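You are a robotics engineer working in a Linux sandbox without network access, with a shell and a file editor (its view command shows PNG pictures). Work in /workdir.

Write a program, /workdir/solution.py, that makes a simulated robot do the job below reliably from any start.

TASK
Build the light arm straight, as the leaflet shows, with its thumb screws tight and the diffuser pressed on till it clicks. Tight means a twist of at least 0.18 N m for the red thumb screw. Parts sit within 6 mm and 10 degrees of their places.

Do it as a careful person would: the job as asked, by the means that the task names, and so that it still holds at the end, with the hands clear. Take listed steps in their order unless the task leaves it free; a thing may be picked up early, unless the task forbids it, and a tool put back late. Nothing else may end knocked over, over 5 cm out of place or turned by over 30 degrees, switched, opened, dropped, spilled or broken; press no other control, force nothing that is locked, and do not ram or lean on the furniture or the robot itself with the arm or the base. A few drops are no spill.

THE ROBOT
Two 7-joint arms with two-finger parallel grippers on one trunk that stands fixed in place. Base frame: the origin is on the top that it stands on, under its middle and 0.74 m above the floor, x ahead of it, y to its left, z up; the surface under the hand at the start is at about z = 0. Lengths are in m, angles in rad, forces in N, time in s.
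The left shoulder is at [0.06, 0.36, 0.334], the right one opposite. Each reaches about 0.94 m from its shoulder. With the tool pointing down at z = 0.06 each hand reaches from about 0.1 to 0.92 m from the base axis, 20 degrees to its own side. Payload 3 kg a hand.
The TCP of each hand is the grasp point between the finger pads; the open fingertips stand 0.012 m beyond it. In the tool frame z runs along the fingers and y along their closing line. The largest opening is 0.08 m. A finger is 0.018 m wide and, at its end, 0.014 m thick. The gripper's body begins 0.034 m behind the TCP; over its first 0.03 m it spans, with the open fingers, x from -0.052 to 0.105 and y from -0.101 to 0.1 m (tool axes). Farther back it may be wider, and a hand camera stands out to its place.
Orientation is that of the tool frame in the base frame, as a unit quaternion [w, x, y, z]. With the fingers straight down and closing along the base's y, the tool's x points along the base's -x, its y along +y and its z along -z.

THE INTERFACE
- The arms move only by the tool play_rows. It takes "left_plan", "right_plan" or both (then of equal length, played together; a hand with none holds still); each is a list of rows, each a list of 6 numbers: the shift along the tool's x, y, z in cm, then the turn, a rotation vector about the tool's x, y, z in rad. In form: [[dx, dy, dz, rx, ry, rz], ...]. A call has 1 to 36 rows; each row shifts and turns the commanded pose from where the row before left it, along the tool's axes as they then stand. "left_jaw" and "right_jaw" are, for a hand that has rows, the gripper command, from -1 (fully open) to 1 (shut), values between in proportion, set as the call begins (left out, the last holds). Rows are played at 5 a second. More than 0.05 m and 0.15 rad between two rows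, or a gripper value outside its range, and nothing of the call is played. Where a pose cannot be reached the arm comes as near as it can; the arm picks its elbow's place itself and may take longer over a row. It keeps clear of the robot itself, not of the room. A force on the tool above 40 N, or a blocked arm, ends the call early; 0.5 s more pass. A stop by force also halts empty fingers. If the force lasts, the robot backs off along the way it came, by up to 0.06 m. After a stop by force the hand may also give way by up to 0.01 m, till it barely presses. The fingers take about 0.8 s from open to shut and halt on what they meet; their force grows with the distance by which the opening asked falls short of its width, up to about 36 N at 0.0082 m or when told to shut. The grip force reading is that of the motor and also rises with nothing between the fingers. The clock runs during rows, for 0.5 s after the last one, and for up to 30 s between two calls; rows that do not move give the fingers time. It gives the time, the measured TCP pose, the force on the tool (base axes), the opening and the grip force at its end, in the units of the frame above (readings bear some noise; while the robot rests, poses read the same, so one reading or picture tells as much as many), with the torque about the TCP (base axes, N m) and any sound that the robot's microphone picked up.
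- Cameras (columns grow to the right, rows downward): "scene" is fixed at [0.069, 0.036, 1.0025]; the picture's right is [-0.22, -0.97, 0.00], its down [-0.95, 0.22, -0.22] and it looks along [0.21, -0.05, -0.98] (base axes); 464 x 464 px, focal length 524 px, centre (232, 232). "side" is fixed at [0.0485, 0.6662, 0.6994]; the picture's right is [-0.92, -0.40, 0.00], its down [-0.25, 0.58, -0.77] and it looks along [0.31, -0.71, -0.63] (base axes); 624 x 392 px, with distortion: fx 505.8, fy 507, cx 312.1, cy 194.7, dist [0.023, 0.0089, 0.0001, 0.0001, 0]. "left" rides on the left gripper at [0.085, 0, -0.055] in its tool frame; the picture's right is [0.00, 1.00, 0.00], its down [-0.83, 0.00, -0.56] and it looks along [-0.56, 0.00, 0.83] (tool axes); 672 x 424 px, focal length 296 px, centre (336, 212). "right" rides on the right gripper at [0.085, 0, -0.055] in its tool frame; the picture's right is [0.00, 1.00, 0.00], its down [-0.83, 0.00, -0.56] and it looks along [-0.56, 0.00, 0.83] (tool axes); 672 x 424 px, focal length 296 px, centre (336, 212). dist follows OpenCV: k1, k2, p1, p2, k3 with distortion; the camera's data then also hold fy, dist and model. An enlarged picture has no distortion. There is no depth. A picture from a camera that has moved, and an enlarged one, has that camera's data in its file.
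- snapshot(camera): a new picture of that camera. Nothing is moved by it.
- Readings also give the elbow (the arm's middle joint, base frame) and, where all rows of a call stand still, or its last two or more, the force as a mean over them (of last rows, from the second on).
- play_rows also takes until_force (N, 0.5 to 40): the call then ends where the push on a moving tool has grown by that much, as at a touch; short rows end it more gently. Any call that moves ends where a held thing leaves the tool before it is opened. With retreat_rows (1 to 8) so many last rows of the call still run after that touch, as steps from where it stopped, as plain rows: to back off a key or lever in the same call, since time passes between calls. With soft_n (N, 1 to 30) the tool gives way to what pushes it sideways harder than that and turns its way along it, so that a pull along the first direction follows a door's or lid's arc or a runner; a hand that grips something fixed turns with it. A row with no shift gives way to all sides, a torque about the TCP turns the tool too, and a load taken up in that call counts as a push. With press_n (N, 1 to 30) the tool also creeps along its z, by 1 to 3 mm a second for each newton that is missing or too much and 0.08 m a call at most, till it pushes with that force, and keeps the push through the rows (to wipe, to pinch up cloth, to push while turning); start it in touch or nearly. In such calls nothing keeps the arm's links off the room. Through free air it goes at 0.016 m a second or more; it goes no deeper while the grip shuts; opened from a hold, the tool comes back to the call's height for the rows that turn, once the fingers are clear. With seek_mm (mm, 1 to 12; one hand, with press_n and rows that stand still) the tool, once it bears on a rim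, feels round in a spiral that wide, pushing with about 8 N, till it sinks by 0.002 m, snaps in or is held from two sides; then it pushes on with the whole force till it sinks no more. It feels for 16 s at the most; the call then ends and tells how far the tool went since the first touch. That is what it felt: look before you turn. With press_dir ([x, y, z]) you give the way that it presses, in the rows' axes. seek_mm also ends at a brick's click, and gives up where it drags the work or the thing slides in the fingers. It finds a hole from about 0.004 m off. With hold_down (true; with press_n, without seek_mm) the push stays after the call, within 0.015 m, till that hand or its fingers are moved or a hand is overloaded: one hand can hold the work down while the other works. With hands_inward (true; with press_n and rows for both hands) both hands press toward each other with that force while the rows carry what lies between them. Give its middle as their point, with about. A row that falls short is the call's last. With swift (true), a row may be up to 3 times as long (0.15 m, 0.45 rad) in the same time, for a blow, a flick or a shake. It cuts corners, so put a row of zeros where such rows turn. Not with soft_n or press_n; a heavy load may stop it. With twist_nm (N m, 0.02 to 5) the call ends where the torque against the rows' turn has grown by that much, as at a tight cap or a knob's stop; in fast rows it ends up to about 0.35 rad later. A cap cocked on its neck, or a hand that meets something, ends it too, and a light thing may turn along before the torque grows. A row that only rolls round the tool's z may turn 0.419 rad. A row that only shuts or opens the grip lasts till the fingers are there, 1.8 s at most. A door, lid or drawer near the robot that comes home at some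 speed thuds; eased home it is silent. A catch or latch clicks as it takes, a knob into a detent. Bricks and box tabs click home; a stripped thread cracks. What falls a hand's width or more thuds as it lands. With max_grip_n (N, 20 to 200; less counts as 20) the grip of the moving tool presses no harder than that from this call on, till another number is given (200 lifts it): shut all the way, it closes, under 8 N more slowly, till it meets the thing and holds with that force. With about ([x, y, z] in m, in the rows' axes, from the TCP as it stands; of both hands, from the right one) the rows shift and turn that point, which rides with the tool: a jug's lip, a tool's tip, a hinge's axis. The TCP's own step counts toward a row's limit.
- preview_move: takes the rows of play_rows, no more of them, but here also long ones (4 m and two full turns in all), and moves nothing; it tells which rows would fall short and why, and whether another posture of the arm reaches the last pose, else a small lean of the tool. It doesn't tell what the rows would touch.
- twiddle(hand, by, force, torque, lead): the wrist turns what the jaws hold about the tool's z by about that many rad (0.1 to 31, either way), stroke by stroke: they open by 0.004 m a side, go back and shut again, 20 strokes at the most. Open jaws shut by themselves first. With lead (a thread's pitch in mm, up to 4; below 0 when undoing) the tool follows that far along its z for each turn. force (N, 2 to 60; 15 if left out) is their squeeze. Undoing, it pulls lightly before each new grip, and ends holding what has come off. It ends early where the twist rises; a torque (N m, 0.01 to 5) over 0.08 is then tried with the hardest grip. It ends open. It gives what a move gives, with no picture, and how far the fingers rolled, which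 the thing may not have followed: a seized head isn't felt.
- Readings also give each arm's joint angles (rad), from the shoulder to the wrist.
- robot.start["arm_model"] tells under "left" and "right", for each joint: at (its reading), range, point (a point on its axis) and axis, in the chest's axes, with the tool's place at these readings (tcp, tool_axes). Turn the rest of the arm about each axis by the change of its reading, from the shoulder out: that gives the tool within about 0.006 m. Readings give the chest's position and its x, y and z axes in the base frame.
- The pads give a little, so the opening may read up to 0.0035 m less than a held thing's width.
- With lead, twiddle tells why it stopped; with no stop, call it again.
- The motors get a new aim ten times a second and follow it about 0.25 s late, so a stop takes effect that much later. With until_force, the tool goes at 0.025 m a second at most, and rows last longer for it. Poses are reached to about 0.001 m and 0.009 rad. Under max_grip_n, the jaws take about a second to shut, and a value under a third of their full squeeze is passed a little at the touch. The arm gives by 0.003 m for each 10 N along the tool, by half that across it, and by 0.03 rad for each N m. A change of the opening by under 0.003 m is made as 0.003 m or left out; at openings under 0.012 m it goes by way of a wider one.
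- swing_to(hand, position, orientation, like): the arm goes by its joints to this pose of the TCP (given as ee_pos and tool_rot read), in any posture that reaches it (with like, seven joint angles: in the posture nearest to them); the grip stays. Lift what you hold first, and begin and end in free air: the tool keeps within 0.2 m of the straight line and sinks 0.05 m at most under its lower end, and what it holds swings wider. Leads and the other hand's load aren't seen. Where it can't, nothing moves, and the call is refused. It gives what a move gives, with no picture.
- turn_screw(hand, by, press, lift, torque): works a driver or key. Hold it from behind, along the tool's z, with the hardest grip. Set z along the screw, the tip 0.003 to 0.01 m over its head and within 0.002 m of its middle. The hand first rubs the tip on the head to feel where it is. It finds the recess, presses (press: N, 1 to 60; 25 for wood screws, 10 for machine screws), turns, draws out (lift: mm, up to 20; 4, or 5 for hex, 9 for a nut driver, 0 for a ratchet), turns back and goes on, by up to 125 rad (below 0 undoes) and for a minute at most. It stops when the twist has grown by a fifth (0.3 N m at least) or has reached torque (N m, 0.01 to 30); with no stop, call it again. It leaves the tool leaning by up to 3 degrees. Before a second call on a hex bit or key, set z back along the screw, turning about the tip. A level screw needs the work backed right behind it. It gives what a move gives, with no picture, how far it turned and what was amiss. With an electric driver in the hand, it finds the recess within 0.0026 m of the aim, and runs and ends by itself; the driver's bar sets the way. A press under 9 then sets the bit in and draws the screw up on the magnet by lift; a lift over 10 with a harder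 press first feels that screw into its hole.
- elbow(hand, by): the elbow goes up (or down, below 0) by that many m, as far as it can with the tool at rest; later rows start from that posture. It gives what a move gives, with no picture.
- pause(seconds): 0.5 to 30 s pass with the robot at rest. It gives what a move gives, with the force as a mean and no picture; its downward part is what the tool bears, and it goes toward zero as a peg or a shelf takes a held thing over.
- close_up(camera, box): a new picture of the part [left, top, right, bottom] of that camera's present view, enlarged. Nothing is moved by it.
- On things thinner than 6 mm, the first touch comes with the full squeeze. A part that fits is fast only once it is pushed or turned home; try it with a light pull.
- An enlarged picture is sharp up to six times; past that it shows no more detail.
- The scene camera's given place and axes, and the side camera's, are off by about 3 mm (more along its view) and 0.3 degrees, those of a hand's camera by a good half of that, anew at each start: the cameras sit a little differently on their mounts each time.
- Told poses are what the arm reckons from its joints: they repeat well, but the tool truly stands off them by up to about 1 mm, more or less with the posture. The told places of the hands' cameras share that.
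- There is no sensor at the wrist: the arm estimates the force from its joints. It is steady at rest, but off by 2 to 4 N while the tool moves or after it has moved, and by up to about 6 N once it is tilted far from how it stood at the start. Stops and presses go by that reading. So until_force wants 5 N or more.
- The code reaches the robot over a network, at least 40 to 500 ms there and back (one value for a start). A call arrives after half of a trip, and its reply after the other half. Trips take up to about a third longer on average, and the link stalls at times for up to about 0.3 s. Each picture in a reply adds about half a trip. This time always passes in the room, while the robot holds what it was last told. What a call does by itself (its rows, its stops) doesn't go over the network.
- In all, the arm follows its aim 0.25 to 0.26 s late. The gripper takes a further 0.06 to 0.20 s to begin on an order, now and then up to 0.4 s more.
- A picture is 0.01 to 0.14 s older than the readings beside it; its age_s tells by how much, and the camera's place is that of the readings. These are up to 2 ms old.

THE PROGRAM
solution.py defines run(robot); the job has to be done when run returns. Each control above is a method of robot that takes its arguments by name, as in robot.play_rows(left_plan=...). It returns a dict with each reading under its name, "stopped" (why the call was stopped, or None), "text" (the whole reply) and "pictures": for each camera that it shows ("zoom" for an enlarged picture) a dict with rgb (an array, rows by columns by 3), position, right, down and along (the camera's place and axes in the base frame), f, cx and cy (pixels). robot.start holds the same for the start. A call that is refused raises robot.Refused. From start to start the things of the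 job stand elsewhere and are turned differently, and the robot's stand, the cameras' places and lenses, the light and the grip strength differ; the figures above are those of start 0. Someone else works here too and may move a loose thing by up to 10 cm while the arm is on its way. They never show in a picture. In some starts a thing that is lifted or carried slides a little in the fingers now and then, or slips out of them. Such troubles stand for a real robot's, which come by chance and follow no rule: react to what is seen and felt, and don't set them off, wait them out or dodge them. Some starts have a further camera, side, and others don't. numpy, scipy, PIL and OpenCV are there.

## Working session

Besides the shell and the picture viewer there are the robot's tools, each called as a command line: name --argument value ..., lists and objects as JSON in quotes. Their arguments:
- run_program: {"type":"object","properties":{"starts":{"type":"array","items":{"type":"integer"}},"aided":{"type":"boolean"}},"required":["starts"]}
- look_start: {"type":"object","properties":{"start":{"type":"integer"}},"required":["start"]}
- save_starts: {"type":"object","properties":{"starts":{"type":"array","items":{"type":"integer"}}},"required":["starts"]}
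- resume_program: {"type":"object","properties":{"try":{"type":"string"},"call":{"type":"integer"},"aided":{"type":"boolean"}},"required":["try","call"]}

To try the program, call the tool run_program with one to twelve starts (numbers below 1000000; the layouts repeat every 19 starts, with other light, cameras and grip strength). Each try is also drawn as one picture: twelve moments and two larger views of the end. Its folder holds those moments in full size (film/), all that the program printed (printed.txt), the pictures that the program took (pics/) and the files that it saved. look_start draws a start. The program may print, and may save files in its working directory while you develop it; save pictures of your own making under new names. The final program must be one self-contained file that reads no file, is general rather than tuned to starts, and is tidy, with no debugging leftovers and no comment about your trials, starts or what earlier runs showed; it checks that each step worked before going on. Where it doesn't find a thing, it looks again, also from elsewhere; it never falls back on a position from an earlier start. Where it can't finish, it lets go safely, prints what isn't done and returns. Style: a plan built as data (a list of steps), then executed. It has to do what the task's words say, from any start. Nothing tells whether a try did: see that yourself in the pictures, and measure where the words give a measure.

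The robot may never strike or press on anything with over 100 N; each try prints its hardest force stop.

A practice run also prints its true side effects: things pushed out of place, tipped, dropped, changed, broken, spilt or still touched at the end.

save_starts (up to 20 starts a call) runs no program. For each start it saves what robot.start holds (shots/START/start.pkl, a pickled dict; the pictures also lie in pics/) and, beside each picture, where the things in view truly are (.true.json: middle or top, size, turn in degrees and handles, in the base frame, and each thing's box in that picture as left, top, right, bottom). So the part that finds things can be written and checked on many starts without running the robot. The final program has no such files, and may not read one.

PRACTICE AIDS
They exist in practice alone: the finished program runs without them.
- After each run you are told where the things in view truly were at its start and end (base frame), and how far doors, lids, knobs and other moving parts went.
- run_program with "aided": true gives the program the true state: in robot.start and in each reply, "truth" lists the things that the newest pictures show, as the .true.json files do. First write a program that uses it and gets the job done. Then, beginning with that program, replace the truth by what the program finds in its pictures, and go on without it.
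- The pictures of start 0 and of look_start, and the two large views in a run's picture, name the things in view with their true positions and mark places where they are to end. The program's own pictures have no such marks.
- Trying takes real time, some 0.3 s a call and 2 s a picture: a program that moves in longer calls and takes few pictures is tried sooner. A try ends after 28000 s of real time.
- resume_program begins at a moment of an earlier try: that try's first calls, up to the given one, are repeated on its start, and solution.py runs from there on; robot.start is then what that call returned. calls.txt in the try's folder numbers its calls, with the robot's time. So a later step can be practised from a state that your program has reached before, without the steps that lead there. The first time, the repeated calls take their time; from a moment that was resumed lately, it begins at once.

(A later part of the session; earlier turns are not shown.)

```bash
cd /workdir && cat src/job.py src/debug.py
```

```text
# ---------------------------------------------------------------- handling
def need(condition, complaint, kind=Trouble):
    if not condition:
        raise kind(complaint)


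class Handler:
    """Picks things up, passes them on and puts them down."""

    def __init__(self, robot):
        self.world = World()
        self.arms = Arms(robot, self.world)
        self.eyes = Eyes(robot, self.arms, self.world)
        self.planner = Planner(self.arms, self.world)

    def holder_of(self, thing):
        return next((hand for hand in HANDS if self.arms.held[hand] is thing), None)

    def present_grasp(self, hand):
        return Grasp(inv(self.arms.hold[hand]), self.arms.opening(hand) + 0.5 * MM)

    @contextmanager
    def over(self, hand, tool, roll=0.15):
        """Brings the hand above a pose, and lifts it again whatever happens there."""
        self.arms.use(hand)
        need(self.arms.go(hand, [above(tool), tool], roll), f"the {hand} arm finds no way there")
        try:
            yield
        finally:
            self.arms.line(hand, above(self.arms.aim[hand]), step=0.012)

    def approach(self, hand, tool):
        """Moves carefully to a pose where nothing should be in the way."""
        need(not self.arms.line(hand, tool, until_force=10), f"the {hand} hand met something")
        self.arms.settle(hand, tool)

    def lower(self, hand, tool, force):
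        """Moves down to a pose or to a touch, and tells how far above the pose the tool ended."""
        self.arms.line(hand, tool, step=0.004, until_force=force)
        return self.arms.tool(hand)[2, 3] - tool[2, 3]

    def grip(self, hand, thing, grasp):
        arms, opening = self.arms, self.arms.opening(hand)
        arms.jaws(hand, 0, max_grip_n=20 if thing.kind is DIFFUSER else 200)
        if not -4 * MM < arms.opening(hand) - grasp.width < 2 * MM:
            arms.jaws(hand, opening)
            raise Trouble(f"the {hand} hand did not get hold of the {thing.kind.name}")
        thing.T = arms.tool(hand) @ inv(grasp.tool)
        arms.take(hand, thing)

    def release(self, hand, opening):
        self.arms.take(hand, None)
        self.arms.jaws(hand, opening)

    def pick(self, thing, goal):
        near = [other for other in self.world.loose if thing.distance(other.points).min() < 0.04]
        if not all(other.inspected for other in near):
            self.eyes.inspect(thing)
        visit = self.planner.picking(thing, goal)
        if visit is None:
            others = [other for other in self.world.loose if other is not thing]
            need(others and goal, f"no hand can get at the {thing.kind.name}")
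            return self.set_aside(min(others, key=lambda other: thing.distance(other.points).min()))
        hand, before = visit.hand, thing.T
        with self.over(hand, visit.tool):
            self.arms.jaws(hand, visit.opening)
            need(self.eyes.refit(hand, thing, tilt=(0.05, 0.05, 0.1)), f"the {thing.kind.name} is no longer where it was")
            tool = carried(visit.tool, thing, before)
            need(within(gap(tool, visit.tool), 4 * MM, 0.15), f"the {thing.kind.name} has shifted")
            self.arms.line(hand, above(tool))
            self.approach(hand, moved(tool, 0.02 * way_up(tool)))
            self.approach(hand, tool)
            self.grip(hand, thing, Grasp(inv(thing.T) @ carried(before @ visit.grasp.tool, thing, before), visit.grasp.width))
            thing.inspected = False
        need(self.eyes.see_held(hand), f"the {thing.kind.name} sits badly in the {hand} hand")

    def put(self, visit):
        hand = visit.hand
        thing = self.arms.held[hand]
        with self.over(hand, visit.tool):
            before = thing.T
            seen = self.eyes.see_held(hand)
            tool = visit.tool @ inv(self.arms.tool(hand)) @ inv(carried(np.eye(4), thing, before)) @ self.arms.tool(hand)
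            self.arms.line(hand, above(tool))
            short = self.lower(hand, moved(tool, -0.7 * MM * UP), 8)
            need(short < (5 if seen else 25) * MM, f"something lies where the {thing.kind.name} should go")
            self.release(hand, visit.opening)

    def put_aside(self, hand):
        visit = self.planner.setting_aside(hand, self.arms.held[hand], self.present_grasp(hand))
        need(visit, f"there is no free place for the {self.arms.held[hand].kind.name}")
        self.put(visit)

    def set_aside(self, thing):
        self.pick(thing, None)
        self.put_aside(self.holder_of(thing))

    def hand_over(self, giver, goal):
        arms, taker, thing = self.arms, OTHER[giver], self.arms.held[giver]
        other = self.planner.taking_over(giver, thing, self.present_grasp(giver), goal)
        arms.use(giver)
        meetings = self.planner.meeting(giver, self.present_grasp(giver), other)
        if not any(arms.go(giver, [give]) for give in meetings[:3]):
            return self.put_aside(giver)
        need(self.eyes.see_held(giver), f"the {thing.kind.name} sits badly in the {giver} hand")
        other = self.planner.taking_over(giver, thing, self.present_grasp(giver), goal)
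        need(other, f"the {thing.kind.name} has slid in the {giver} hand")
        tool = thing.T @ other.tool
        arms.jaws(taker, other.width + WIDE)
        need(arms.go(taker, [tool @ STEP_BACK, tool]), f"the {taker} hand can't come to the {giver} one")
        leaving, way_out = taker, tool @ STEP_BACK
        try:
            for distance in (0.02, 0):
                before = thing.T
                need(self.eyes.see_offered(taker, thing), f"the {taker} hand does not see the {thing.kind.name}")
                tool = carried(tool, thing, before)
                self.approach(taker, tool @ pose([0, 0, -distance]))
            self.grip(taker, thing, Grasp(inv(thing.T) @ tool, other.width))
            leaving, way_out = giver, arms.aim[giver] @ STEP_BACK
            self.release(giver, arms.opening(giver) + WIDE)
        finally:
            arms.line(leaving, way_out, step=0.012)
            arms.park(leaving)
        need(self.eyes.see_held(taker), f"the {thing.kind.name} sits badly in the {taker} hand")

    def fetch(self, thing, goal):
        """Gets a thing into a hand that can bring it to its goal, and tells how that hand does so."""
        for _ in range(10):
            hand = self.holder_of(thing)
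            if hand is None:
                self.pick(thing, goal)
            elif visit := self.planner.placing([hand], thing, self.present_grasp(hand), goal):
                return visit
            elif self.planner.taking_over(hand, thing, self.present_grasp(hand), goal):
                self.hand_over(hand, goal)
            else:
                self.put_aside(hand)
        raise Trouble(f"no grip is found that brings the {thing.kind.name} to its place")

    def make_way(self, kind, poses, tools, opening):
        """Looks round, moves what is in the way of these poses of a part and of the hand, and returns the part to use."""
        world = self.world
        self.eyes.survey()
        line = apply(world.board.T, np.linspace([0, 0, 0], [0.22, 0, 0], 23))
        parts = [thing for thing in world.loose if thing.kind is kind]
        need(parts, f"no {kind.name} is to be found")
        part = min(parts, key=lambda thing: thing.distance(line).min() - bool(self.holder_of(thing)))
        blockers = [thing for thing in world.loose if thing is not part and not self.holder_of(thing) and (
            any(Thing(kind, T).distance(thing.points).min() < 10 * MM for T in poses)
            or any(hand_distance(tool, opening, thing.points) < 5 * MM for tool in tools))]
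        for hand in HANDS:
            if self.arms.held[hand] and (blockers or self.arms.held[hand] is not part):
                self.put_aside(hand)
        for thing in blockers:
            self.set_aside(thing)
        return part


# ---------------------------------------------------------------- the job
RUN_UP = 25 * MM
SCREW_ENTRY = 12 * MM
SHANK = 17 * MM
TORQUE, PITCH = 0.27, 0.8
DIFFUSER_SEAT = 14 * MM
CLICK_FORCE = 32
KNOB_GRASP = Grasp(tool_down([0, 0, 0.5 * MM], 0), 24.4 * MM)
SLIDER = "left"


def flat(T):
    return pose(T[:3, 3] * [1, 1, 0]) @ turn(z=yaw_of(T))


class Builder(Handler):
    """The steps of the job. Each one checks its own result."""

    def links(self):
        return [thing for thing in self.world.built if thing.kind in (GRIP, BLUE, GOLD, LAMP)]

    def mount(self, thing):
        self.world.loose.remove(thing)
        self.world.built.append(thing)

    def seat(self, base, kind):
        """The pose of a part that is joined to this one and keeps the light arm straight."""
        joint = base.hole(base.kind.fork)[:3, 3] * [1, 1, 0] + BOARD_TOP * UP
        return frame(joint, UP, apply(self.world.board.T, [0.25, 0, 0]) - joint) @ pose([-kind.plug, 0, 0])

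    def misfit(self, base, part):
        """How far a part's hinge hole and its heading are from where they should be."""
        seat = Thing(part.kind, self.seat(base, part.kind))
        return gap(flat(seat.hole(part.kind.plug)), flat(part.hole(part.kind.plug)))

    def steer(self, base, part, lead):
        """Slides the held part on the board till it lies in line, this far out of its seat. True if it was stopped."""
        change = flat(self.seat(base, part.kind) @ pose([lead, 0, 0])) @ inv(flat(part.T))
        return self.arms.line(SLIDER, change @ self.arms.aim[SLIDER], step=0.003, until_force=8)

    def get_ready(self):
        arms = self.arms
        for hand in HANDS:
            arms.shift(hand, max(0, PARKED[hand][2, 3] - arms.tool(hand)[2, 3]) * UP)
        for hand in HANDS:
            arms.park(hand)
        for hand in HANDS:
            self.eyes.calibrate(hand)
        self.eyes.measure_grip(self.eyes.find_board())

    def slide_in(self, kind):
        """Lays an arm or the lamp before the open joint, and slides its prongs in."""
        arms, eyes, base = self.arms, self.eyes, self.links()[-1]
        grasp = Grasp(tool_down([0, 0, 19 * MM], 0), (46 if kind is LAMP else 15.4) * MM)
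        lane = [self.seat(base, kind) @ pose([x, 0, 0]) for x in (0, RUN_UP)]
        part = self.make_way(kind, lane, [T @ grasp.tool @ pose([0, 0, 5 * MM]) for T in lane], grasp.width + WIDE)
        if not self.holder_of(part):
            eyes.inspect(part)
        x, y, z = apply(inv(lane[0]), part.T[:3, 3])
        if not (-3 * MM < x < RUN_UP + 5 * MM and np.hypot(y, z) < 8 * MM and gap(part.T, lane[0])[1] < 0.2):
            self.put(self.fetch(part, Goal(lane[1:], MOST_LEAN)))
        with self.over(SLIDER, moved(flat(part.T), BOARD_TOP * UP) @ grasp.tool):
            opening = grasp.width + (NARROW if kind is LAMP else WIDE)
            arms.jaws(SLIDER, opening)
            need(eyes.refit(SLIDER, part, 4 * MM, (0.004, 0.004, 0.1)), f"the {kind.name} does not lie before the joint")
            need(eyes.refit(SLIDER, base), f"the {base.kind.name} is not in its place")
            tool = moved(flat(part.T), BOARD_TOP * UP) @ grasp.tool
            arms.line(SLIDER, above(tool))
            self.approach(SLIDER, tool)
            self.grip(SLIDER, part, grasp)
            try:
                self.join(base, part)
            finally:
                self.release(SLIDER, opening)
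        part.inspected = False
        need(eyes.refit(SLIDER, part) and within(self.misfit(base, part), 1 * MM, 0.015),
             f"the {kind.name} does not sit right in its joint")
        self.mount(part)

    def join(self, base, part):
        eyes = self.eyes
        self.arms.shift(SLIDER, -0.4 * MM * UP)
        need(eyes.refit(SLIDER, part, 2 * MM), f"the {part.kind.name} sits badly in the hand")
        eyes.refit(SLIDER, base, 1 * MM, (0.002, 0.002, 0.005))
        lead = apply(inv(self.seat(base, part.kind)), part.T[:3, 3])[0]
        for _ in range(2):
            self.steer(base, part, lead)
        for _ in range(5):
            self.steer(base, part, 0)
            eyes.refit(SLIDER, part, 2 * MM)
            if within(self.misfit(base, part), 0.25 * MM, 0.005):
                return
            if not within(self.misfit(base, part), 3 * MM, 0.2):
                self.steer(base, part, RUN_UP)
                raise Trouble(f"the {part.kind.name} does not slide into its joint")

    def standing(self, depth):
        """The pose of a screw whose tip is this deep in the last joint."""
        part = self.links()[-1]
        return pose(part.hole(part.kind.plug)[:3, 3] + (SCREW_LENGTH - depth) * UP)

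    def check_joint(self, hand):
        base, part = self.links()[-2:]
        need(self.eyes.refit(hand, part), f"the {part.kind.name} is no longer in its joint", Undone)
        need(self.eyes.refit(hand, base), f"the {base.kind.name} is not in its place")
        need(within(self.misfit(base, part), 1.5 * MM, 0.03), f"the {part.kind.name} has shifted in its joint", Undone)

    def insert(self, kind):
        """Stands a thumb screw in the last joint."""
        arms, poses = self.arms, spun(self.standing(SCREW_ENTRY))
        screw = self.make_way(kind, [], [T @ KNOB_GRASP.tool for T in poses], KNOB_GRASP.width + WIDE)
        visit = self.fetch(screw, Goal(poses, 0.26))
        hand = visit.hand

        def tool_for(depth):
            return frame(self.standing(depth)[:3, 3], UP, screw.T[:3, 0]) @ inv(arms.hold[hand])

        with self.over(hand, visit.tool):
            self.check_joint(hand)
            for attempt in range(3):
                for height in (15 * MM, 4 * MM):
                    need(self.eyes.see_held(hand), f"the {kind.name} sits badly in the {hand} hand")
                    self.approach(hand, tool_for(-height))
                    self.eyes.refit(hand, self.links()[-1], 1.5 * MM)
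                aside = attempt * 0.7 * MM * unit([*arms.dice.normal(size=2), 0])
                arms.settle(hand, moved(tool_for(-4 * MM), aside))
                if self.lower(hand, moved(arms.aim[hand], -(SCREW_ENTRY + 5 * MM) * UP), 7) < 4.5 * MM:
                    self.release(hand, visit.opening)
                    return self.mount(screw)
                arms.line(hand, tool_for(-15 * MM))
            raise Trouble(f"the {kind.name} does not go into the joint")

    def tighten(self, kind):
        """Turns the screw in the last joint till it is tight."""
        arms, screw, part = self.arms, self.world.built[-1], self.links()[-1]
        visit = self.planner.placing(HANDS, screw, KNOB_GRASP, Goal(spun(self.standing(SCREW_ENTRY)), 0.1))
        need(visit, f"no hand can get at the {kind.name}")
        hand, reply = visit.hand, {}
        with self.over(hand, visit.tool, roll=0.8):
            arms.jaws(hand, KNOB_GRASP.width + WIDE, max_grip_n=200)
            need(self.eyes.refit(hand, part), f"the {part.kind.name} is not in its place")
            need(self.eyes.refit(hand, screw, 5 * MM, (0.03, 0.03, 0.3)), f"the {kind.name} is not in the joint", Undone)
            top = [*self.standing(0)[:2, 3], screw.T[2, 3] + KNOB_GRASP.tool[2, 3]]
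            self.approach(hand, pose(top, visit.tool[:3, :3]))
            for _ in range(4):
                reply = arms.call("twiddle", hand=hand, by=20, torque=TORQUE, lead=PITCH)
                arms.aim[hand] = arms.tool(hand)
                if reply["stopped"]:
                    break
        need("torque" in (reply["stopped"] or ""), f"the {kind.name} does not get tight")
        screw.T = self.standing(SHANK)
        need(self.eyes.refit(hand, part) and self.eyes.refit(hand, screw, 5 * MM, (0.01, 0.01, 0.3))
             and screw.T[2, 3] - self.standing(SHANK)[2, 3] < 1.5 * MM, f"the {kind.name} is not down on the joint")

    def cap(self, kind):
        """Sets the diffuser on the lamp."""
        arms, lamp = self.arms, self.links()[-1]
        poses = spun(lamp.T @ pose(DIFFUSER_SEAT * UP))
        diffuser = self.make_way(kind, poses[:1], [poses[0] @ tool_down([0, 0, 14 * MM], 0)], 48 * MM + WIDE)
        visit = self.fetch(diffuser, Goal(poses, 0.26))
        hand = visit.hand

        def tool_for(height):
            return frame(lamp.T[:3, 3] + (DIFFUSER_SEAT + height) * UP, UP, diffuser.T[:3, 0]) @ inv(arms.hold[hand])

        with self.over(hand, visit.tool):
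            need(self.eyes.refit(hand, lamp), f"the {lamp.kind.name} is not in its place")
            need(self.eyes.see_held(hand), f"the {kind.name} sits badly in the {hand} hand")
            self.approach(hand, tool_for(10 * MM))
            self.lower(hand, moved(arms.aim[hand], -13 * MM * UP), 8)
            self.release(hand, visit.opening)
            self.mount(diffuser)

    def press(self, kind):
        """Presses the diffuser on till it clicks."""
        arms, diffuser, lamp = self.arms, self.world.built[-1], self.links()[-1]
        fingertips = Grasp(tool_down([0, 0, 28 * MM], 0), 0)
        visit = self.planner.placing(HANDS, diffuser, fingertips, Goal(spun(lamp.T @ pose(DIFFUSER_SEAT * UP)), 0.1))
        need(visit, f"no hand can get at the {kind.name}")
        hand = visit.hand
        with self.over(hand, visit.tool):
            arms.jaws(hand, 0)
            need(self.eyes.refit(hand, diffuser, 3 * MM, (0.03, 0.03, 0.03)), f"the {kind.name} is not on the lamp", Undone)
            self.approach(hand, moved(visit.tool, 10 * MM * UP))
            self.lower(hand, moved(visit.tool, -15 * MM * UP), CLICK_FORCE)
        self.eyes.refit(hand, diffuser, 3 * MM, (0.03, 0.03, 0.03))

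    def recover(self):
        """Makes ready for another try."""
        self.arms.restlessness += 0.5
        for thing in self.world.loose:
            thing.inspected = False

    def withdraw(self):
        """Puts down what is still held and takes the hands clear."""
        for hand in HANDS:
            if self.arms.held[hand]:
                self.put_aside(hand)
        for hand in HANDS:
            self.arms.park(hand)


PLAN = [
    ("find the board and the hand grip", Builder.get_ready),
    ("slide the long blue arm into the grip", Builder.slide_in, BLUE),
    ("stand the first thumb screw in its joint", Builder.insert, SCREW),
    ("tighten the first thumb screw", Builder.tighten, SCREW),
    ("slide the short gold arm into the blue one", Builder.slide_in, GOLD),
    ("stand the second thumb screw in its joint", Builder.insert, SCREW),
    ("tighten the second thumb screw", Builder.tighten, SCREW),
    ("slide the lamp into the gold arm", Builder.slide_in, LAMP),
    ("stand the third thumb screw in its joint", Builder.insert, SCREW),
    ("tighten the third thumb screw", Builder.tighten, SCREW),
    ("set the diffuser on the lamp", Builder.cap, DIFFUSER),
    ("press the diffuser on till it clicks", Builder.press, DIFFUSER),
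]
MOST_TRIES = 6


def run(robot):
    builder, done, tries = Builder(robot), 0, [0] * len(PLAN)
    while done < len(PLAN) and tries[done] < MOST_TRIES:
        words, action, *arguments = PLAN[done]
        try:
            action(builder, *arguments)
            print("Done:", words)
            done += 1
            builder.arms.restlessness = 0.0
        except (Trouble, robot.Refused) as trouble:
            print(f"Trying to {words}: {trouble}")
            tries[done] += 1
            if isinstance(trouble, Undone):
                builder.world.loose.append(builder.world.built.pop())
                done -= 1
            builder.recover()
    for _ in range(3):
        try:
            builder.withdraw()
            break
        except (Trouble, robot.Refused) as trouble:
            print("Trying to take the hands clear:", trouble)
    for words, *_ in PLAN[done:]:
        print("Not done:", words)


# ================================================================ development add-on (not part of the final program)
import pickle as _pk, time as _time, sys as _sys
np.set_printoptions(precision=4, suppress=True, linewidth=170)
_LOG = open("log.txt", "w")
_N = dict(view=0, call=0)
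def log(*a):
    print(*a, file=_LOG, flush=True)
def desc(T):
    return '%s yaw %.2f up %s' % (np.round(T[:3, 3] * 1000, 2), np.degrees(yaw_of(T)), np.round(T[2, :3], 3))
_call = Arms.call
def _logged_call(self, control, **k):
    t0 = _time.time()
    try:
        r = _call(self, control, **k)
    except self.robot.Refused as e:
        log('   REFUSED', control, {a: np.round(b, 3) if a in ('position', 'like') else b for a, b in k.items() if 'plan' not in a}, str(e)[:200]); raise
    h = k.get('hand') or ('left' if 'left_plan' in k else 'right')
    opt = {a: (len(b) if 'plan' in a else b) for a, b in k.items() if a not in ('position', 'orientation', 'like', 'hand')}
    log('  %6.1f %s %s %s -> %s F%s w %.4f gf %.0f' % (r['time_s'], control, h, opt, np.round(np.array(r[h + '_ee_pos']) * 1000, 1), r[h + '_contact_force'], r[h + '_gripper_width'], r[h + '_gripper_force']),
        ('q%s' % np.round(r[h + '_joint angles'], 2)) if control == 'swing_to' else '', '(%.1fs)' % (_time.time() - t0))
    known = ('hardest press', 'stops so far', 'time_s', 'left_', 'right_', 'chest', 'left joints', 'right joints')
    for l in r['text'].split('\n'):
        if l and not l.startswith(known): log('         >>', l[:260])
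    if r['stopped']: log('         stopped:', r['stopped'])
    return r
Arms.call = _logged_call
_view = Eyes.view
def _logged_view(self, camera, points=None, border=0.0):
    v = _view(self, camera, points, border)
    _N['view'] += 1; v.number = _N['view']
    w = self.world
    pic = dict(v.picture); pic['rgb'] = cv2.imencode('.png', pic['rgb'])[1]
    _pk.dump(dict(picture=pic, camera=v.camera, grey=v.grey, name=camera, error=self.error[camera],
                  reading={k: x for k, x in self.arms.reading.items() if k not in ('pictures', 'arm_model')},
                  board=w.board and w.board.T, leaflet=w.leaflet and w.leaflet.T,
                  built=[(t.kind.name, t.T) for t in w.built], loose=[(t.kind.name, t.T) for t in w.loose]), open('v%03d.pkl' % v.number, 'wb'))
    log('  view %d %s f %.0f' % (v.number, camera, v.f))
    return v
Eyes.view = _logged_view
def _wrap(cls, name, before=None, after=None):
    old = getattr(cls, name)
    def new(self, *a, **k):
        t0 = _time.process_time()
        if before: log(before(self, *a, **k))
        r = old(self, *a, **k)
        if after: log(after(self, r, *a, **k), '[%.1fs cpu]' % (_time.process_time() - t0))
        return r
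    setattr(cls, name, new)
def _vd(v):
    if not v: return 'None'
    return '%s tool %s z %s y %s lean %.0f open %.0f cost %.2f | grasp %s z %s w %.1f' % (v.hand, np.round(v.tool[:3, 3] * 1000, 1), np.round(v.tool[:3, 2], 2), np.round(v.tool[:3, 1], 2), np.degrees(lean_of(v.tool)), v.opening * 1000, v.cost, np.round(v.grasp.tool[:3, 3] * 1000, 1), np.round(v.grasp.tool[:3, 2], 2), v.grasp.width * 1000)
_last = {}
_bf = best_fit
def best_fit(view, kind, guesses, *terms):
    r = _bf(view, kind, guesses, *terms); _last.update(share=r[1], guess=guesses[0], n=len(guesses), T=r[0], terms=terms[1:], view=getattr(view, 'number', 0)); return r
def _fd(t):
    d = _last['T'] @ inv(_last['guess']); m = apply(_last['guess'], t.kind.middle)
    _pk.dump(dict(kind=t.kind.name, **_last), open('f%03d.pkl' % _N['view'], 'wb'))
    return '%s share %.2f (%d) %s moved %s %.1fdeg' % (t.kind.name, _last['share'], _last['n'], desc(t.T), np.round((apply(d, m) - m) * 1000, 2), np.degrees(gap(d, np.eye(4))[1]))
def _hd(s, h): return 'hold %s axis %s' % (np.round(s.arms.hold[h][:3, 3] * 1000, 2), np.round(s.arms.hold[h][:3, 2], 3))
_id = World.identify
def _ident(self, view, maps, kind, uv, hiders):
    r = _id(self, view, maps, kind, uv, hiders); log('     identify', kind.name, '%.2f' % r[0], desc(r[1]) if r[1] is not None else None)
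    if r[1] is not None: _pk.dump(dict(kind=kind.name, T=r[1], share=r[0]), open('f%03d.pkl' % _N['view'], 'wb'))
    return r
World.identify = _ident
_wrap(Eyes, 'refit', after=lambda s, r, h, t, *a, **k: 'REFIT %s %s' % (r, _fd(t)))
_wrap(Eyes, 'see_held', after=lambda s, r, h: 'HELD %s %s %s' % (r, _fd(s.arms.held[h]), _hd(s, h)))
_wrap(Eyes, 'see_offered', after=lambda s, r, h, t: 'OFFERED %s %s' % (r, _fd(t)))
_wrap(Eyes, 'calibrate', after=lambda s, r, h: 'CALIBRATED %s %s %s' % (h, np.round(s.error[h][:3, 3] * 1000, 2), np.round(rotvec(s.error[h][:3, :3]) * 1000, 1)))
_wrap(Eyes, 'measure_grip', after=lambda s, r, c: 'GRIP %s leaflet %s scene error %s' % (desc(s.world.built[0].T), desc(s.world.leaflet.T), desc(s.error['scene'])))
_wrap(Eyes, 'survey', before=lambda s: 'SURVEY', after=lambda s, r: 'SURVEYED ' + '; '.join('%s %s%s' % (t.kind.name.split()[1], np.round(t.middle * 1000), '*' * t.inspected) for t in s.world.loose))
_wrap(Eyes, 'inspect', before=lambda s, t: 'INSPECT %s %s' % (t.kind.name, desc(t.T)), after=lambda s, r, t: 'INSPECTED')
_wrap(Planner, 'picking', after=lambda s, r, t, g: 'PICKING %s %s: %s' % (t.kind.name, 'goal' if g else 'aside', _vd(r)))
_wrap(Planner, 'setting_aside', after=lambda s, r, *a: 'ASIDE %s' % _vd(r))
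_wrap(Planner, 'meeting', after=lambda s, r, g, a, b: 'MEETING %s %d spread %.0f %s' % (g, len(r), np.degrees(np.arccos(np.clip(a.tool[:3, 2] @ b.tool[:3, 2], -1, 1))), r and np.round(r[0][:3, 2], 2)))
_wrap(Handler, 'fetch', after=lambda s, r, t, g: 'FETCHED %s' % _vd(r))
_wrap(Builder, 'misfit', after=lambda s, r, b, p: '     misfit %.2f mm %.2f deg' % (r[0] * 1000, np.degrees(r[1])))
_print = print
def print(*a, **k):
    _print(*a, **k)
    if 'file' not in k: log('=====', *a)
```

```bash
cd /workdir && cat fake.py | head -150; cat dev.py; grep -v "^   *[0-9.]* \(pause\|swing\|play\)" tmp/fk18/log.txt | tail -60
```

```text
"""Crude stand-in for the robot, to find crashes and planner gaps offline."""
import sys,os,json,glob,time
os.makedirs('/workdir/tmp/fk%s'%sys.argv[1],exist_ok=True); 
src=''.join(open(f'/workdir/src/{f}.py').read() for f in ('head','kin','shapes','vision','world','arms','eyes','grasps','job','debug'))
os.chdir('/workdir/tmp/fk%s'%sys.argv[1]); open('s.py','w').write(src); exec(compile(src,os.path.abspath('s.py'),'exec'))
cv2.setNumThreads(1)
S=int(sys.argv[1]); rng=np.random.default_rng(S+int(os.environ.get('SEED',0))); SLIP=float(os.environ.get('SLIP',0)); MOVE=float(os.environ.get('MOVE',0))
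KINDS={k.name:k for k in (BLUE,GOLD,LAMP,SCREW,DIFFUSER,GRIP)}
COL=dict(red=(170,30,25),blue=(25,70,150),gold=(190,150,30),dark=(35,35,38),white=(200,200,195),grey=(140,142,138)); COL[None]=(120,120,120)
class Fake:
    class Refused(Exception): pass
    def __init__(s):
        tr={}
        for f in glob.glob(f'/workdir/shots/{S%19}/pics/*.true.json'):
            for t in json.load(open(f))['things']: tr[(t['name'],tuple(t['centre']))]=t
        tr=list(tr.values()); g=[t for t in tr if t['name']=='hand grip'][0]; l=[t for t in tr if 'leaflet' in t['name']][0]
        w=s.w=World(); w.set_board(pose([g['centre'][0],g['centre'][1]-0.0525,0.008])@turn(z=-np.pi/2)); w.built=[Thing(GRIP,w.board.T)]
        w.leaflet=Thing(LEAFLET,pose([*l['centre'][:2],0])@turn(z=np.radians(l['yaw']+90))@pose([-0.0965,0,0]))
        for t in tr:
            K=KINDS.get(t['name'])
            if K not in COUNT: continue
            p=np.array(t['centre']); p[2]=w.ground(p); yaw=np.radians(t['yaw'])
            if K is SCREW:
                if t['tilt']==0: T=min((w.board.T@h for h in HOLDER_SEATS),key=lambda T:np.linalg.norm(T[:2,3]-p[:2]))
                else: T=K.lying(K.ups[2 if t['tilt']>170 else 1 if t['tilt']<80 else 0],yaw+np.pi*rng.integers(2),p)
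            else: T=K.lying(UP,yaw,p)
            P=apply(T,K.points); T=moved(T,-UP*min(0,(P[:,2]-w.ground(P)).min()))
            w.loose.append(Thing(K,T))
        s.q={'left':np.array([0.098,-0.487,0.016,2.506,0.01,1.122,0.11]),'right':np.array([0.248,0.281,0.075,1.829,-0.023,1.033,0.333])}
        s.T={h:tool_at(h,s.q[h]) for h in HANDS}; s.o=dict.fromkeys(HANDS,0.08); s.held={}; s.t=0; s.start=s.reply(); s.said=set()
    def reply(s,stopped=None):
        r=dict(stopped=stopped,text='',time_s=s.t)
        for h in HANDS:
            x,y,z,w=Rotation.from_matrix(s.T[h][:3,:3]).as_quat()
            r.update({h+'_ee_pos':s.T[h][:3,3].tolist(),h+'_tool_rot':[w,x,y,z],h+'_joint angles':s.q[h].tolist(),h+'_gripper_width':s.o[h],h+'_gripper_force':0,h+'_contact_force':[0,0,0]})
        return r
    def warn(s,m):
        if m[:30] not in s.said: print('!!! FAKE',m,'t=%.0f'%s.t)
        s.said.add(m[:30])
    def set(s,h,T,like=None):
        Q=postures(h,T); like=s.q[h] if like is None else like
        if not len(Q): s.warn('unreachable'); return
        s.q[h]=Q[np.linalg.norm(Q-like,axis=1).argmin()]; s.T[h]=T
        if h in s.held: s.held[h][0].T=T@s.held[h][1]
        mine=s.held.get(h,[None])[0]
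        for t in s.w.things():
            if t is not mine and np.linalg.norm(t.middle-T[:3,3])<0.25 and hand_distance(T,s.o[h],t.points)<0: s.warn(f'{h} hits {t.kind.name} {hand_distance(T,s.o[h],t.points)*1000:.1f}')
        P=hand_points(T,s.o[h])
        if s.w.leaflet.distance(P).min()<0: s.warn(f'{h} hits leaflet')
        if (P[:,2]-s.w.ground(P)).min()<0: s.warn(f'{h} hits ground')
        if hand_distance(s.T[OTHER[h]],s.o[OTHER[h]],P)<0: s.warn('hands collide')
    def pause(s,seconds): s.t+=seconds; return s.reply()
    def preview_move(s,**k): return dict(text='every row is in reach')
    def drop(s,t,spread=0.0):
        P=t.points; K=t.kind
        if K is SCREW and t.T[2,2]>0.95 and abs(t.T[2,3]-0.0585)<0.002: return
        if K is DIFFUSER and any(o.kind is LAMP and np.linalg.norm(o.T[:3,3]+0.014*UP-t.T[:3,3])<0.003 for o in s.w.loose): return
        low=(P[:,2]-s.w.ground(P)).min()
        if low<0.002 and max(t.T[2,:3]@u for u in K.ups)>0.99 or K is SCREW and low<0.002 and abs(t.T[2,2])<0.4: t.T=moved(t.T,-low*UP); return
        for _ in range(200):
            p=t.middle+rng.normal(0,0.03,3); p[2]=s.w.ground(p); T=K.lying(K.ups[rng.integers(len(K.ups))],rng.uniform(0,7),p); n=Thing(K,T)
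            if all(o is t or n.distance(o.points).min()>0.002 for o in s.w.things()) and abs(s.w.inside_board(p))>K.radius and s.w.leaflet.distance(n.points).min()>0.002: break
        t.T=T; print('--- FAKE: fell',K.name,desc(T))
    def swing_to(s,hand,position,orientation,like):
        w,x,y,z=orientation; T=pose(position,Rotation.from_quat([x,y,z,w]).as_matrix()); q0=s.q[hand]; s.t+=3
        for q in np.linspace(q0,like,6)[1:-1]: s.set(hand,tool_at(hand,q),q)
        if hand in s.held and rng.random()<SLIP:
            t=s.held.pop(hand)[0]; s.o[hand]=0; s.drop(t); return s.reply('the held thing left the tool')
        s.set(hand,T,np.array(like))
        if hand not in s.held and rng.random()<MOVE:
            t=min(s.w.loose,key=lambda t:np.linalg.norm(t.middle-T[:3,3]))
            if abs(apply(inv(s.w.board.T),t.middle)[1])>0.004 and all(t is not v[0] for v in s.held.values()): t.T=moved(t.T,0.01*UP); s.drop(t)
        return s.reply()
    def play_rows(s,until_force=None,max_grip_n=None,**k):
        h='left' if 'left_plan' in k else 'right'; s.t+=0.5+0.2*len(k[h+'_plan'])
        assert len(k[h+'_plan'])<=36 and all(np.linalg.norm(r[:3])<=5 and np.linalg.norm(r[3:])<=0.15 for r in k[h+'_plan'])
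        if h+'_jaw' in k:
            o=(1-k[h+'_jaw'])*0.04
            if o>s.o[h] and h in s.held:
                t=s.held.pop(h)[0]
                if not any(v[0] is t for v in s.held.values()): s.drop(t)
            elif o<s.o[h]:
                for t in s.w.loose:
                    P=apply(inv(s.T[h]),t.points); P=P[(np.abs(P-[0,0,0.003])<[0.009,s.o[h]/2,0.009]).all(1)]
                    if len(P)>3 and np.ptp(P[:,1])>o:
                        o=np.ptp(P[:,1]); 
                        if t.kind is SCREW and o<0.02 and o>0.0122:
                            ax=inv(s.T[h])[:3,:3]@t.T[:3,2]; c=apply(t.T,[0,0,-0.006]); t.T=pose(c,rot(s.T[h][:3,:3]@np.cross(ax,[0,np.sign(ax[1]),0])))@pose(-c)@t.T; o=0.012
                            P=apply(inv(s.T[h]),c[None])
                        t.T=moved(t.T,-s.T[h][:3,1]*(P[:,1].max()+P[:,1].min())/2); s.held[h]=(t,inv(s.T[h])@t.T)
            s.o[h]=o
        for r in k[h+'_plan']:
            if not any(r): continue
            n=4 if until_force else 1; T0=s.T[h]
            for i in range(1,n+1):
                T=T0@pose(np.array(r[:3])/100*i/n,rot(np.array(r[3:])*i/n))
                if until_force and T[2,3]<s.T[h][2,3]-1e-4:
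                    if h in s.held and len(s.held)==1:
                        t,H=s.held[h]; z=(T@H)[2,3]
                        if t.kind is SCREW and (T@H)[2,2]>0.95 and z<0.0583 or t.kind is DIFFUSER and z<0.0218 and abs(apply(inv(s.w.board.T),t.middle)[1])<0.004: return s.reply('force')
                    elif s.o[h]==0 and T[2,3]<0.0503: return s.reply('force')
                s.set(h,T)
        return s.reply()
    def twiddle(s,hand,by,torque,lead):
        t=min((t for t in s.w.loose if t.kind is SCREW),key=lambda t:np.linalg.norm(t.T[:3,3]-s.T[hand][:3,3])); s.t+=60
        d=min(0.0024,t.T[2,3]-0.0535); t.T=moved(t.T,-d*UP); s.o[hand]=0.0385; s.set(hand,moved(s.T[hand],-d*UP))
        return s.reply('the twist at the wrist rose to the torque asked for' if d<0.0024 else None)
    def shot(s,camera,box=None):
        if camera=='scene': C=frame([0.069,0.036,1.0025],[0.21,-0.05,-0.98],[-0.22,-0.97,0]); W,H,f=464,464,524
        else: C=s.T[camera]@frame([0.085,0,-0.055],[-0.5625,0,0.8268],[0,1,0]); W,H,f=672,424,296
        cx,cy=W/2,H/2
        if box: k=W/(box[2]-box[0]); cx,cy,f=(cx-box[0])*k,(cy-box[1])*k,f*k
        pic=dict(position=C[:3,3],right=C[:3,0],down=C[:3,1],along=C[:3,2],f=f*2,cx=cx*2,cy=cy*2,rgb=np.zeros((2*H,2*W,3),np.uint8)); v=View(pic,C,1); im=pic['rgb']; im[:]=(95,120,138)
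        def draw(P,c):
            d=v.local(P)[:,2]
            if d.max()<0.02: return
            if d.min()<0.02:
                a,b=P[d>=0.02],P[d<0.02]; da,db=d[d>=0.02][:,None,None],d[d<0.02][None,:,None]
                P=np.vstack([a,(a[:,None]+(b[None]-a[:,None])*(da-0.02)/(da-db)).reshape(-1,3)])
            fill(im,v.project(P),c)
        draw(apply(s.w.board.T,BOARD.corners),COL['grey']); draw(apply(s.w.leaflet.T,LEAFLET.corners),(175,172,165))
        items=[]
        for t in s.w.things():
            for col,ps in t.kind.layers.items():
                for p in ps: P=apply(t.T,p.corners); items.append((np.linalg.norm(t.middle-v.eye)+(0 if t.kind is not SCREW else -0.01),np.linalg.norm(P.mean(0)-v.eye),P,COL[col]))
        for h in HANDS:
            hs=hand_solids(s.T[h],s.o[h])
            for p,T in link_solids(h,s.q[h])*(h!=camera)+hs[:4 if h==camera else None]:
                P=apply(T,p.corners); items.append((np.linalg.norm(P.mean(0)-v.eye)-0.004,0,P,(190,195,195)))
            for p in pads(s.o[h]).layers['dark']: P=apply(s.T[h],p.corners); items.append((np.linalg.norm(P.mean(0)-v.eye)-0.03*(h==camera and h not in s.held),0,P,COL['dark']))
        for _,_,P,c in sorted(items,key=lambda i:(-i[0],-i[1])): draw(P,c)
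        pic.update(rgb=cv2.resize(im,(W,H),interpolation=cv2.INTER_AREA),f=f,cx=cx,cy=cy); return pic
    def snapshot(s,camera): return dict(pictures={camera:s.shot(camera)})
    def close_up(s,camera,box): return dict(pictures={'zoom':s.shot(camera,box)})
r=Fake(); t0=time.time(); run(r)
print('layout',S,'sim %.0f s, cpu %.0f s, %d views'%(r.t,time.time()-t0,_N['view']))
for t in r.w.loose: print('  ',t.kind.name,desc(inv(r.w.board.T)@t.T))
import pickle,json,glob,os,sys,time
for f in ('head','kin','shapes','vision','world','arms','eyes','grasps','job'):
    if os.path.exists(f'/workdir/src/{f}.py'): exec(compile(open(f'/workdir/src/{f}.py').read(),f'/workdir/src/{f}.py','exec'))
np.set_printoptions(precision=4,suppress=True,linewidth=170)
def load(path):
    if path.endswith('.pkl'): return pickle.load(open(path,'rb'))
    p=json.load(open(path[:-4]+'.json')); p={k:(np.array(v) if isinstance(v,list) else v) for k,v in p.items()}
    p['rgb']=cv2.imread(path)[...,::-1].copy(); return p
def proj(pic,P):
    d=np.asarray(P,float)-pic['position']; z=d@pic['along']
    return np.stack([pic['cx']+pic['f']*(d@pic['right'])/z, pic['cy']+pic['f']*(d@pic['down'])/z],-1),z
def tile(ims,cols,name,scale=1):
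    if scale!=1: ims=[cv2.resize(i,None,fx=scale,fy=scale,interpolation=cv2.INTER_AREA) for i in ims]
    h=max(i.shape[0] for i in ims); w=max(i.shape[1] for i in ims)
    W=np.zeros((h*((len(ims)+cols-1)//cols),w*cols,3),np.uint8)
    for k,im in enumerate(ims): W[k//cols*h:k//cols*h+im.shape[0],k%cols*w:k%cols*w+im.shape[1]]=im
    cv2.imwrite(f'/workdir/tmp/{name}.png',W[...,::-1])
def wire(im,pic,solids,col=(0,255,0)):
    for s,T in solids:
        uv,z=proj(pic,apply(T,s.corners))
        if z.min()<0.005: continue
        cv2.polylines(im,[np.round((cv2.convexHull(uv.astype(np.float32))-0.5)*16).astype(np.int32)],True,col,1,cv2.LINE_AA,4)
    return im
def mkview(pic,grey=(140,145,140)): return View(pic,camera_pose(pic),grey)
def show(view,items,hiders=(),k=1,text=None):
    im=np.clip(view.rgb*145,0,255).astype(np.uint8)
    if k!=1: im=cv2.resize(im,None,fx=k,fy=k,interpolation=cv2.INTER_CUBIC)
    for kind,T in items:
        e=outline_errors(view,kind,T,in_the_way(view,kind,T,hiders),3)
        if not e: continue
        P,n,off,st=e; uv=(view.project(P)+0.5)*k-0.5
        for p,o,s in zip(uv,off,st):
            c=(255,0,255) if s<0.15 else (0,255,0) if abs(o)<1.3 else (255,255,0)
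            cv2.circle(im,tuple(np.round(p*16).astype(int)),14,c,-1,cv2.LINE_AA,4)
    if text: cv2.putText(im,text,(3,16),0,0.55,(255,255,0),1,cv2.LINE_AA)
    return im
def desc(T):
    return '%s yaw %.2f up %s'%(np.round(T[:3,3]*1000,2),np.degrees(yaw_of(T)),np.round(np.degrees(np.arcsin(np.clip(T[2,:2],-1,1))),2))
KINDS={k.name:k for k in (BLUE,GOLD,LAMP,SCREW,DIFFUSER,GRIP)}
class Rec:
    def __init__(s,run,n):
        d=pickle.load(open(f'/workdir/runs/{run}/v{n:03d}.pkl','rb')); s.d=d
        pic=dict(d['picture']); pic['rgb']=cv2.imdecode(pic['rgb'],1); s.pic=pic
        s.view=View(pic,d['camera'],d['grey']); s.name=d['name']
        w=s.world=World()
        if d['board'] is not None: w.set_board(d['board'])
        if d['leaflet'] is not None: w.leaflet=Thing(LEAFLET,d['leaflet'])
        w.built=[Thing(KINDS[k],T) for k,T in d['built']]; w.loose=[Thing(KINDS[k],T) for k,T in d['loose']]
        class R: start=d['reading']
        s.arms=Arms(R,w); s.tool=s.arms.tool(s.name) if s.name!='scene' else None
REFIT True red thumb screw share 0.94 (1) [428.88 188.35  19.53] yaw 147.51 up [1.    0.002 0.005] moved [ 0.13 -4.15  4.1 ] 2.2deg [0.1s cpu]
===== Trying to stand the first thumb screw in its joint: the red thumb screw has shifted
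SURVEY
  view 41 scene f 850
     identify red thumb screw 0.91 [430.84 189.61  13.16] yaw -99.61 up [ 0.817 -0.577  0.006]
     identify red thumb screw 0.90 [437.23 167.78  17.26] yaw -88.11 up [ 0.933 -0.058  0.356]
     identify video lamp 0.97 [180.09 117.79   8.1 ] yaw -35.88 up [-0.004  0.005  1.   ]
  view 42 scene f 827
     identify red thumb screw 0.96 [ 328.49 -232.63   12.4 ] yaw -125.10 up [0.999 0.046 0.006]
     identify short gold arm 0.97 [ 450.15 -254.85   -0.02] yaw 44.97 up [-0. -0.  1.]
     identify white diffuser 0.99 [ 161.92 -156.87    8.32] yaw 1.49 up [-0.009  0.003  1.   ]
SURVEYED thumb [409. 193.  13.]; thumb [434. 147.   9.]; lamp [170. 125.  18.]; thumb [ 345. -248.   12.]; gold [ 450. -255.    9.]; diffuser [ 162. -157.   16.] [1.7s cpu]
INSPECT red thumb screw [430.84 189.61  13.16] yaw -99.61 up [ 0.817 -0.577  0.006]
  view 43 right f 1530
     identify red thumb screw 0.84 [428.71 192.26  15.49] yaw 91.23 up [0.999 0.039 0.007]
  view 44 right f 995
     identify red thumb screw 0.97 [438.79 167.64  12.64] yaw -147.87 up [1.    0.001 0.001]
INSPECTED [1.3s cpu]
PICKING red thumb screw goal: left tool [404.6 196.3  23.2] z [ 0.18 -0.03 -0.98] y [-0.17 -0.99 -0.  ] lean 10 open 24 cost 1.41 | grasp [  7.9   0.3 -24.4] z [-0.98 -0.04  0.17] w 10.0 [1.1s cpu]
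  view 45 left f 1353
REFIT True red thumb screw share 0.98 (1) [427.82 188.52  19.32] yaw 130.29 up [1.    0.002 0.003] moved [-0.93 -3.99  3.95] 2.2deg [0.1s cpu]
===== Trying to stand the first thumb screw in its joint: the red thumb screw has shifted
SURVEY
  view 46 scene f 850
     identify red thumb screw 0.91 [430.84 189.61  13.16] yaw -99.61 up [ 0.817 -0.577  0.006]
     identify red thumb screw 0.90 [437.23 167.78  17.26] yaw -88.11 up [ 0.933 -0.058  0.356]
     identify video lamp 0.97 [180.09 117.79   8.1 ] yaw -35.88 up [-0.004  0.005  1.   ]
  view 47 scene f 827
     identify red thumb screw 0.96 [ 328.49 -232.63   12.4 ] yaw -125.10 up [0.999 0.046 0.006]
     identify short gold arm 0.97 [ 450.15 -254.85   -0.02] yaw 44.97 up [-0. -0.  1.]
     identify white diffuser 0.99 [ 161.92 -156.87    8.32] yaw 1.49 up [-0.009  0.003  1.   ]
SURVEYED thumb [409. 193.  13.]; thumb [434. 147.   9.]; lamp [170. 125.  18.]; thumb [ 345. -248.   12.]; gold [ 450. -255.    9.]; diffuser [ 162. -157.   16.] [1.5s cpu]
INSPECT red thumb screw [430.84 189.61  13.16] yaw -99.61 up [ 0.817 -0.577  0.006]
  view 48 right f 1530
     identify red thumb screw 0.84 [428.71 192.26  15.49] yaw 91.23 up [0.999 0.039 0.007]
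  view 49 right f 995
     identify red thumb screw 0.97 [438.79 167.64  12.64] yaw -147.87 up [1.    0.001 0.001]
INSPECTED [1.1s cpu]
PICKING red thumb screw goal: left tool [404.6 196.3  23.2] z [ 0.18 -0.03 -0.98] y [-0.17 -0.99 -0.  ] lean 10 open 24 cost 1.30 | grasp [  7.9   0.3 -24.4] z [-0.98 -0.04  0.17] w 10.0 [1.2s cpu]
  view 50 left f 1353
REFIT True red thumb screw share 0.98 (1) [427.82 188.52  19.32] yaw 130.29 up [1.    0.002 0.003] moved [-0.93 -3.99  3.95] 2.2deg [0.1s cpu]
===== Trying to stand the first thumb screw in its joint: the red thumb screw has shifted
===== Not done: stand the first thumb screw in its joint
===== Not done: tighten the first thumb screw
===== Not done: slide the short gold arm into the blue one
===== Not done: stand the second thumb screw in its joint
===== Not done: tighten the second thumb screw
===== Not done: slide the lamp into the gold arm
===== Not done: stand the third thumb screw in its joint
===== Not done: tighten the third thumb screw
===== Not done: set the diffuser on the lamp
===== Not done: press the diffuser on till it clicks
===== layout 18 sim 218 s, cpu 33 s, 50 views
=====    long blue arm [39.98 -0.02  0.06] yaw -0.02 up [-0.001  0.001  1.   ]
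=====    short gold arm [398.37 135.15  -7.98] yaw 134.99 up [ 0.001 -0.     1.   ]
=====    video lamp [  25.85 -134.89    0.  ] yaw 54.00 up [0. 0. 1.]
=====    red thumb screw [-44.98 113.22  12.5 ] yaw 0.00 up [1. 0. 0.]
=====    red thumb screw [-24.23 123.82   4.5 ] yaw 0.00 up [1. 0. 0.]
=====    red thumb screw [376.16  13.54   4.5 ] yaw 0.00 up [1. 0. 0.]
=====    white diffuser [ 300.5 -153.     0. ] yaw -19.00 up [0. 0. 1.]
```

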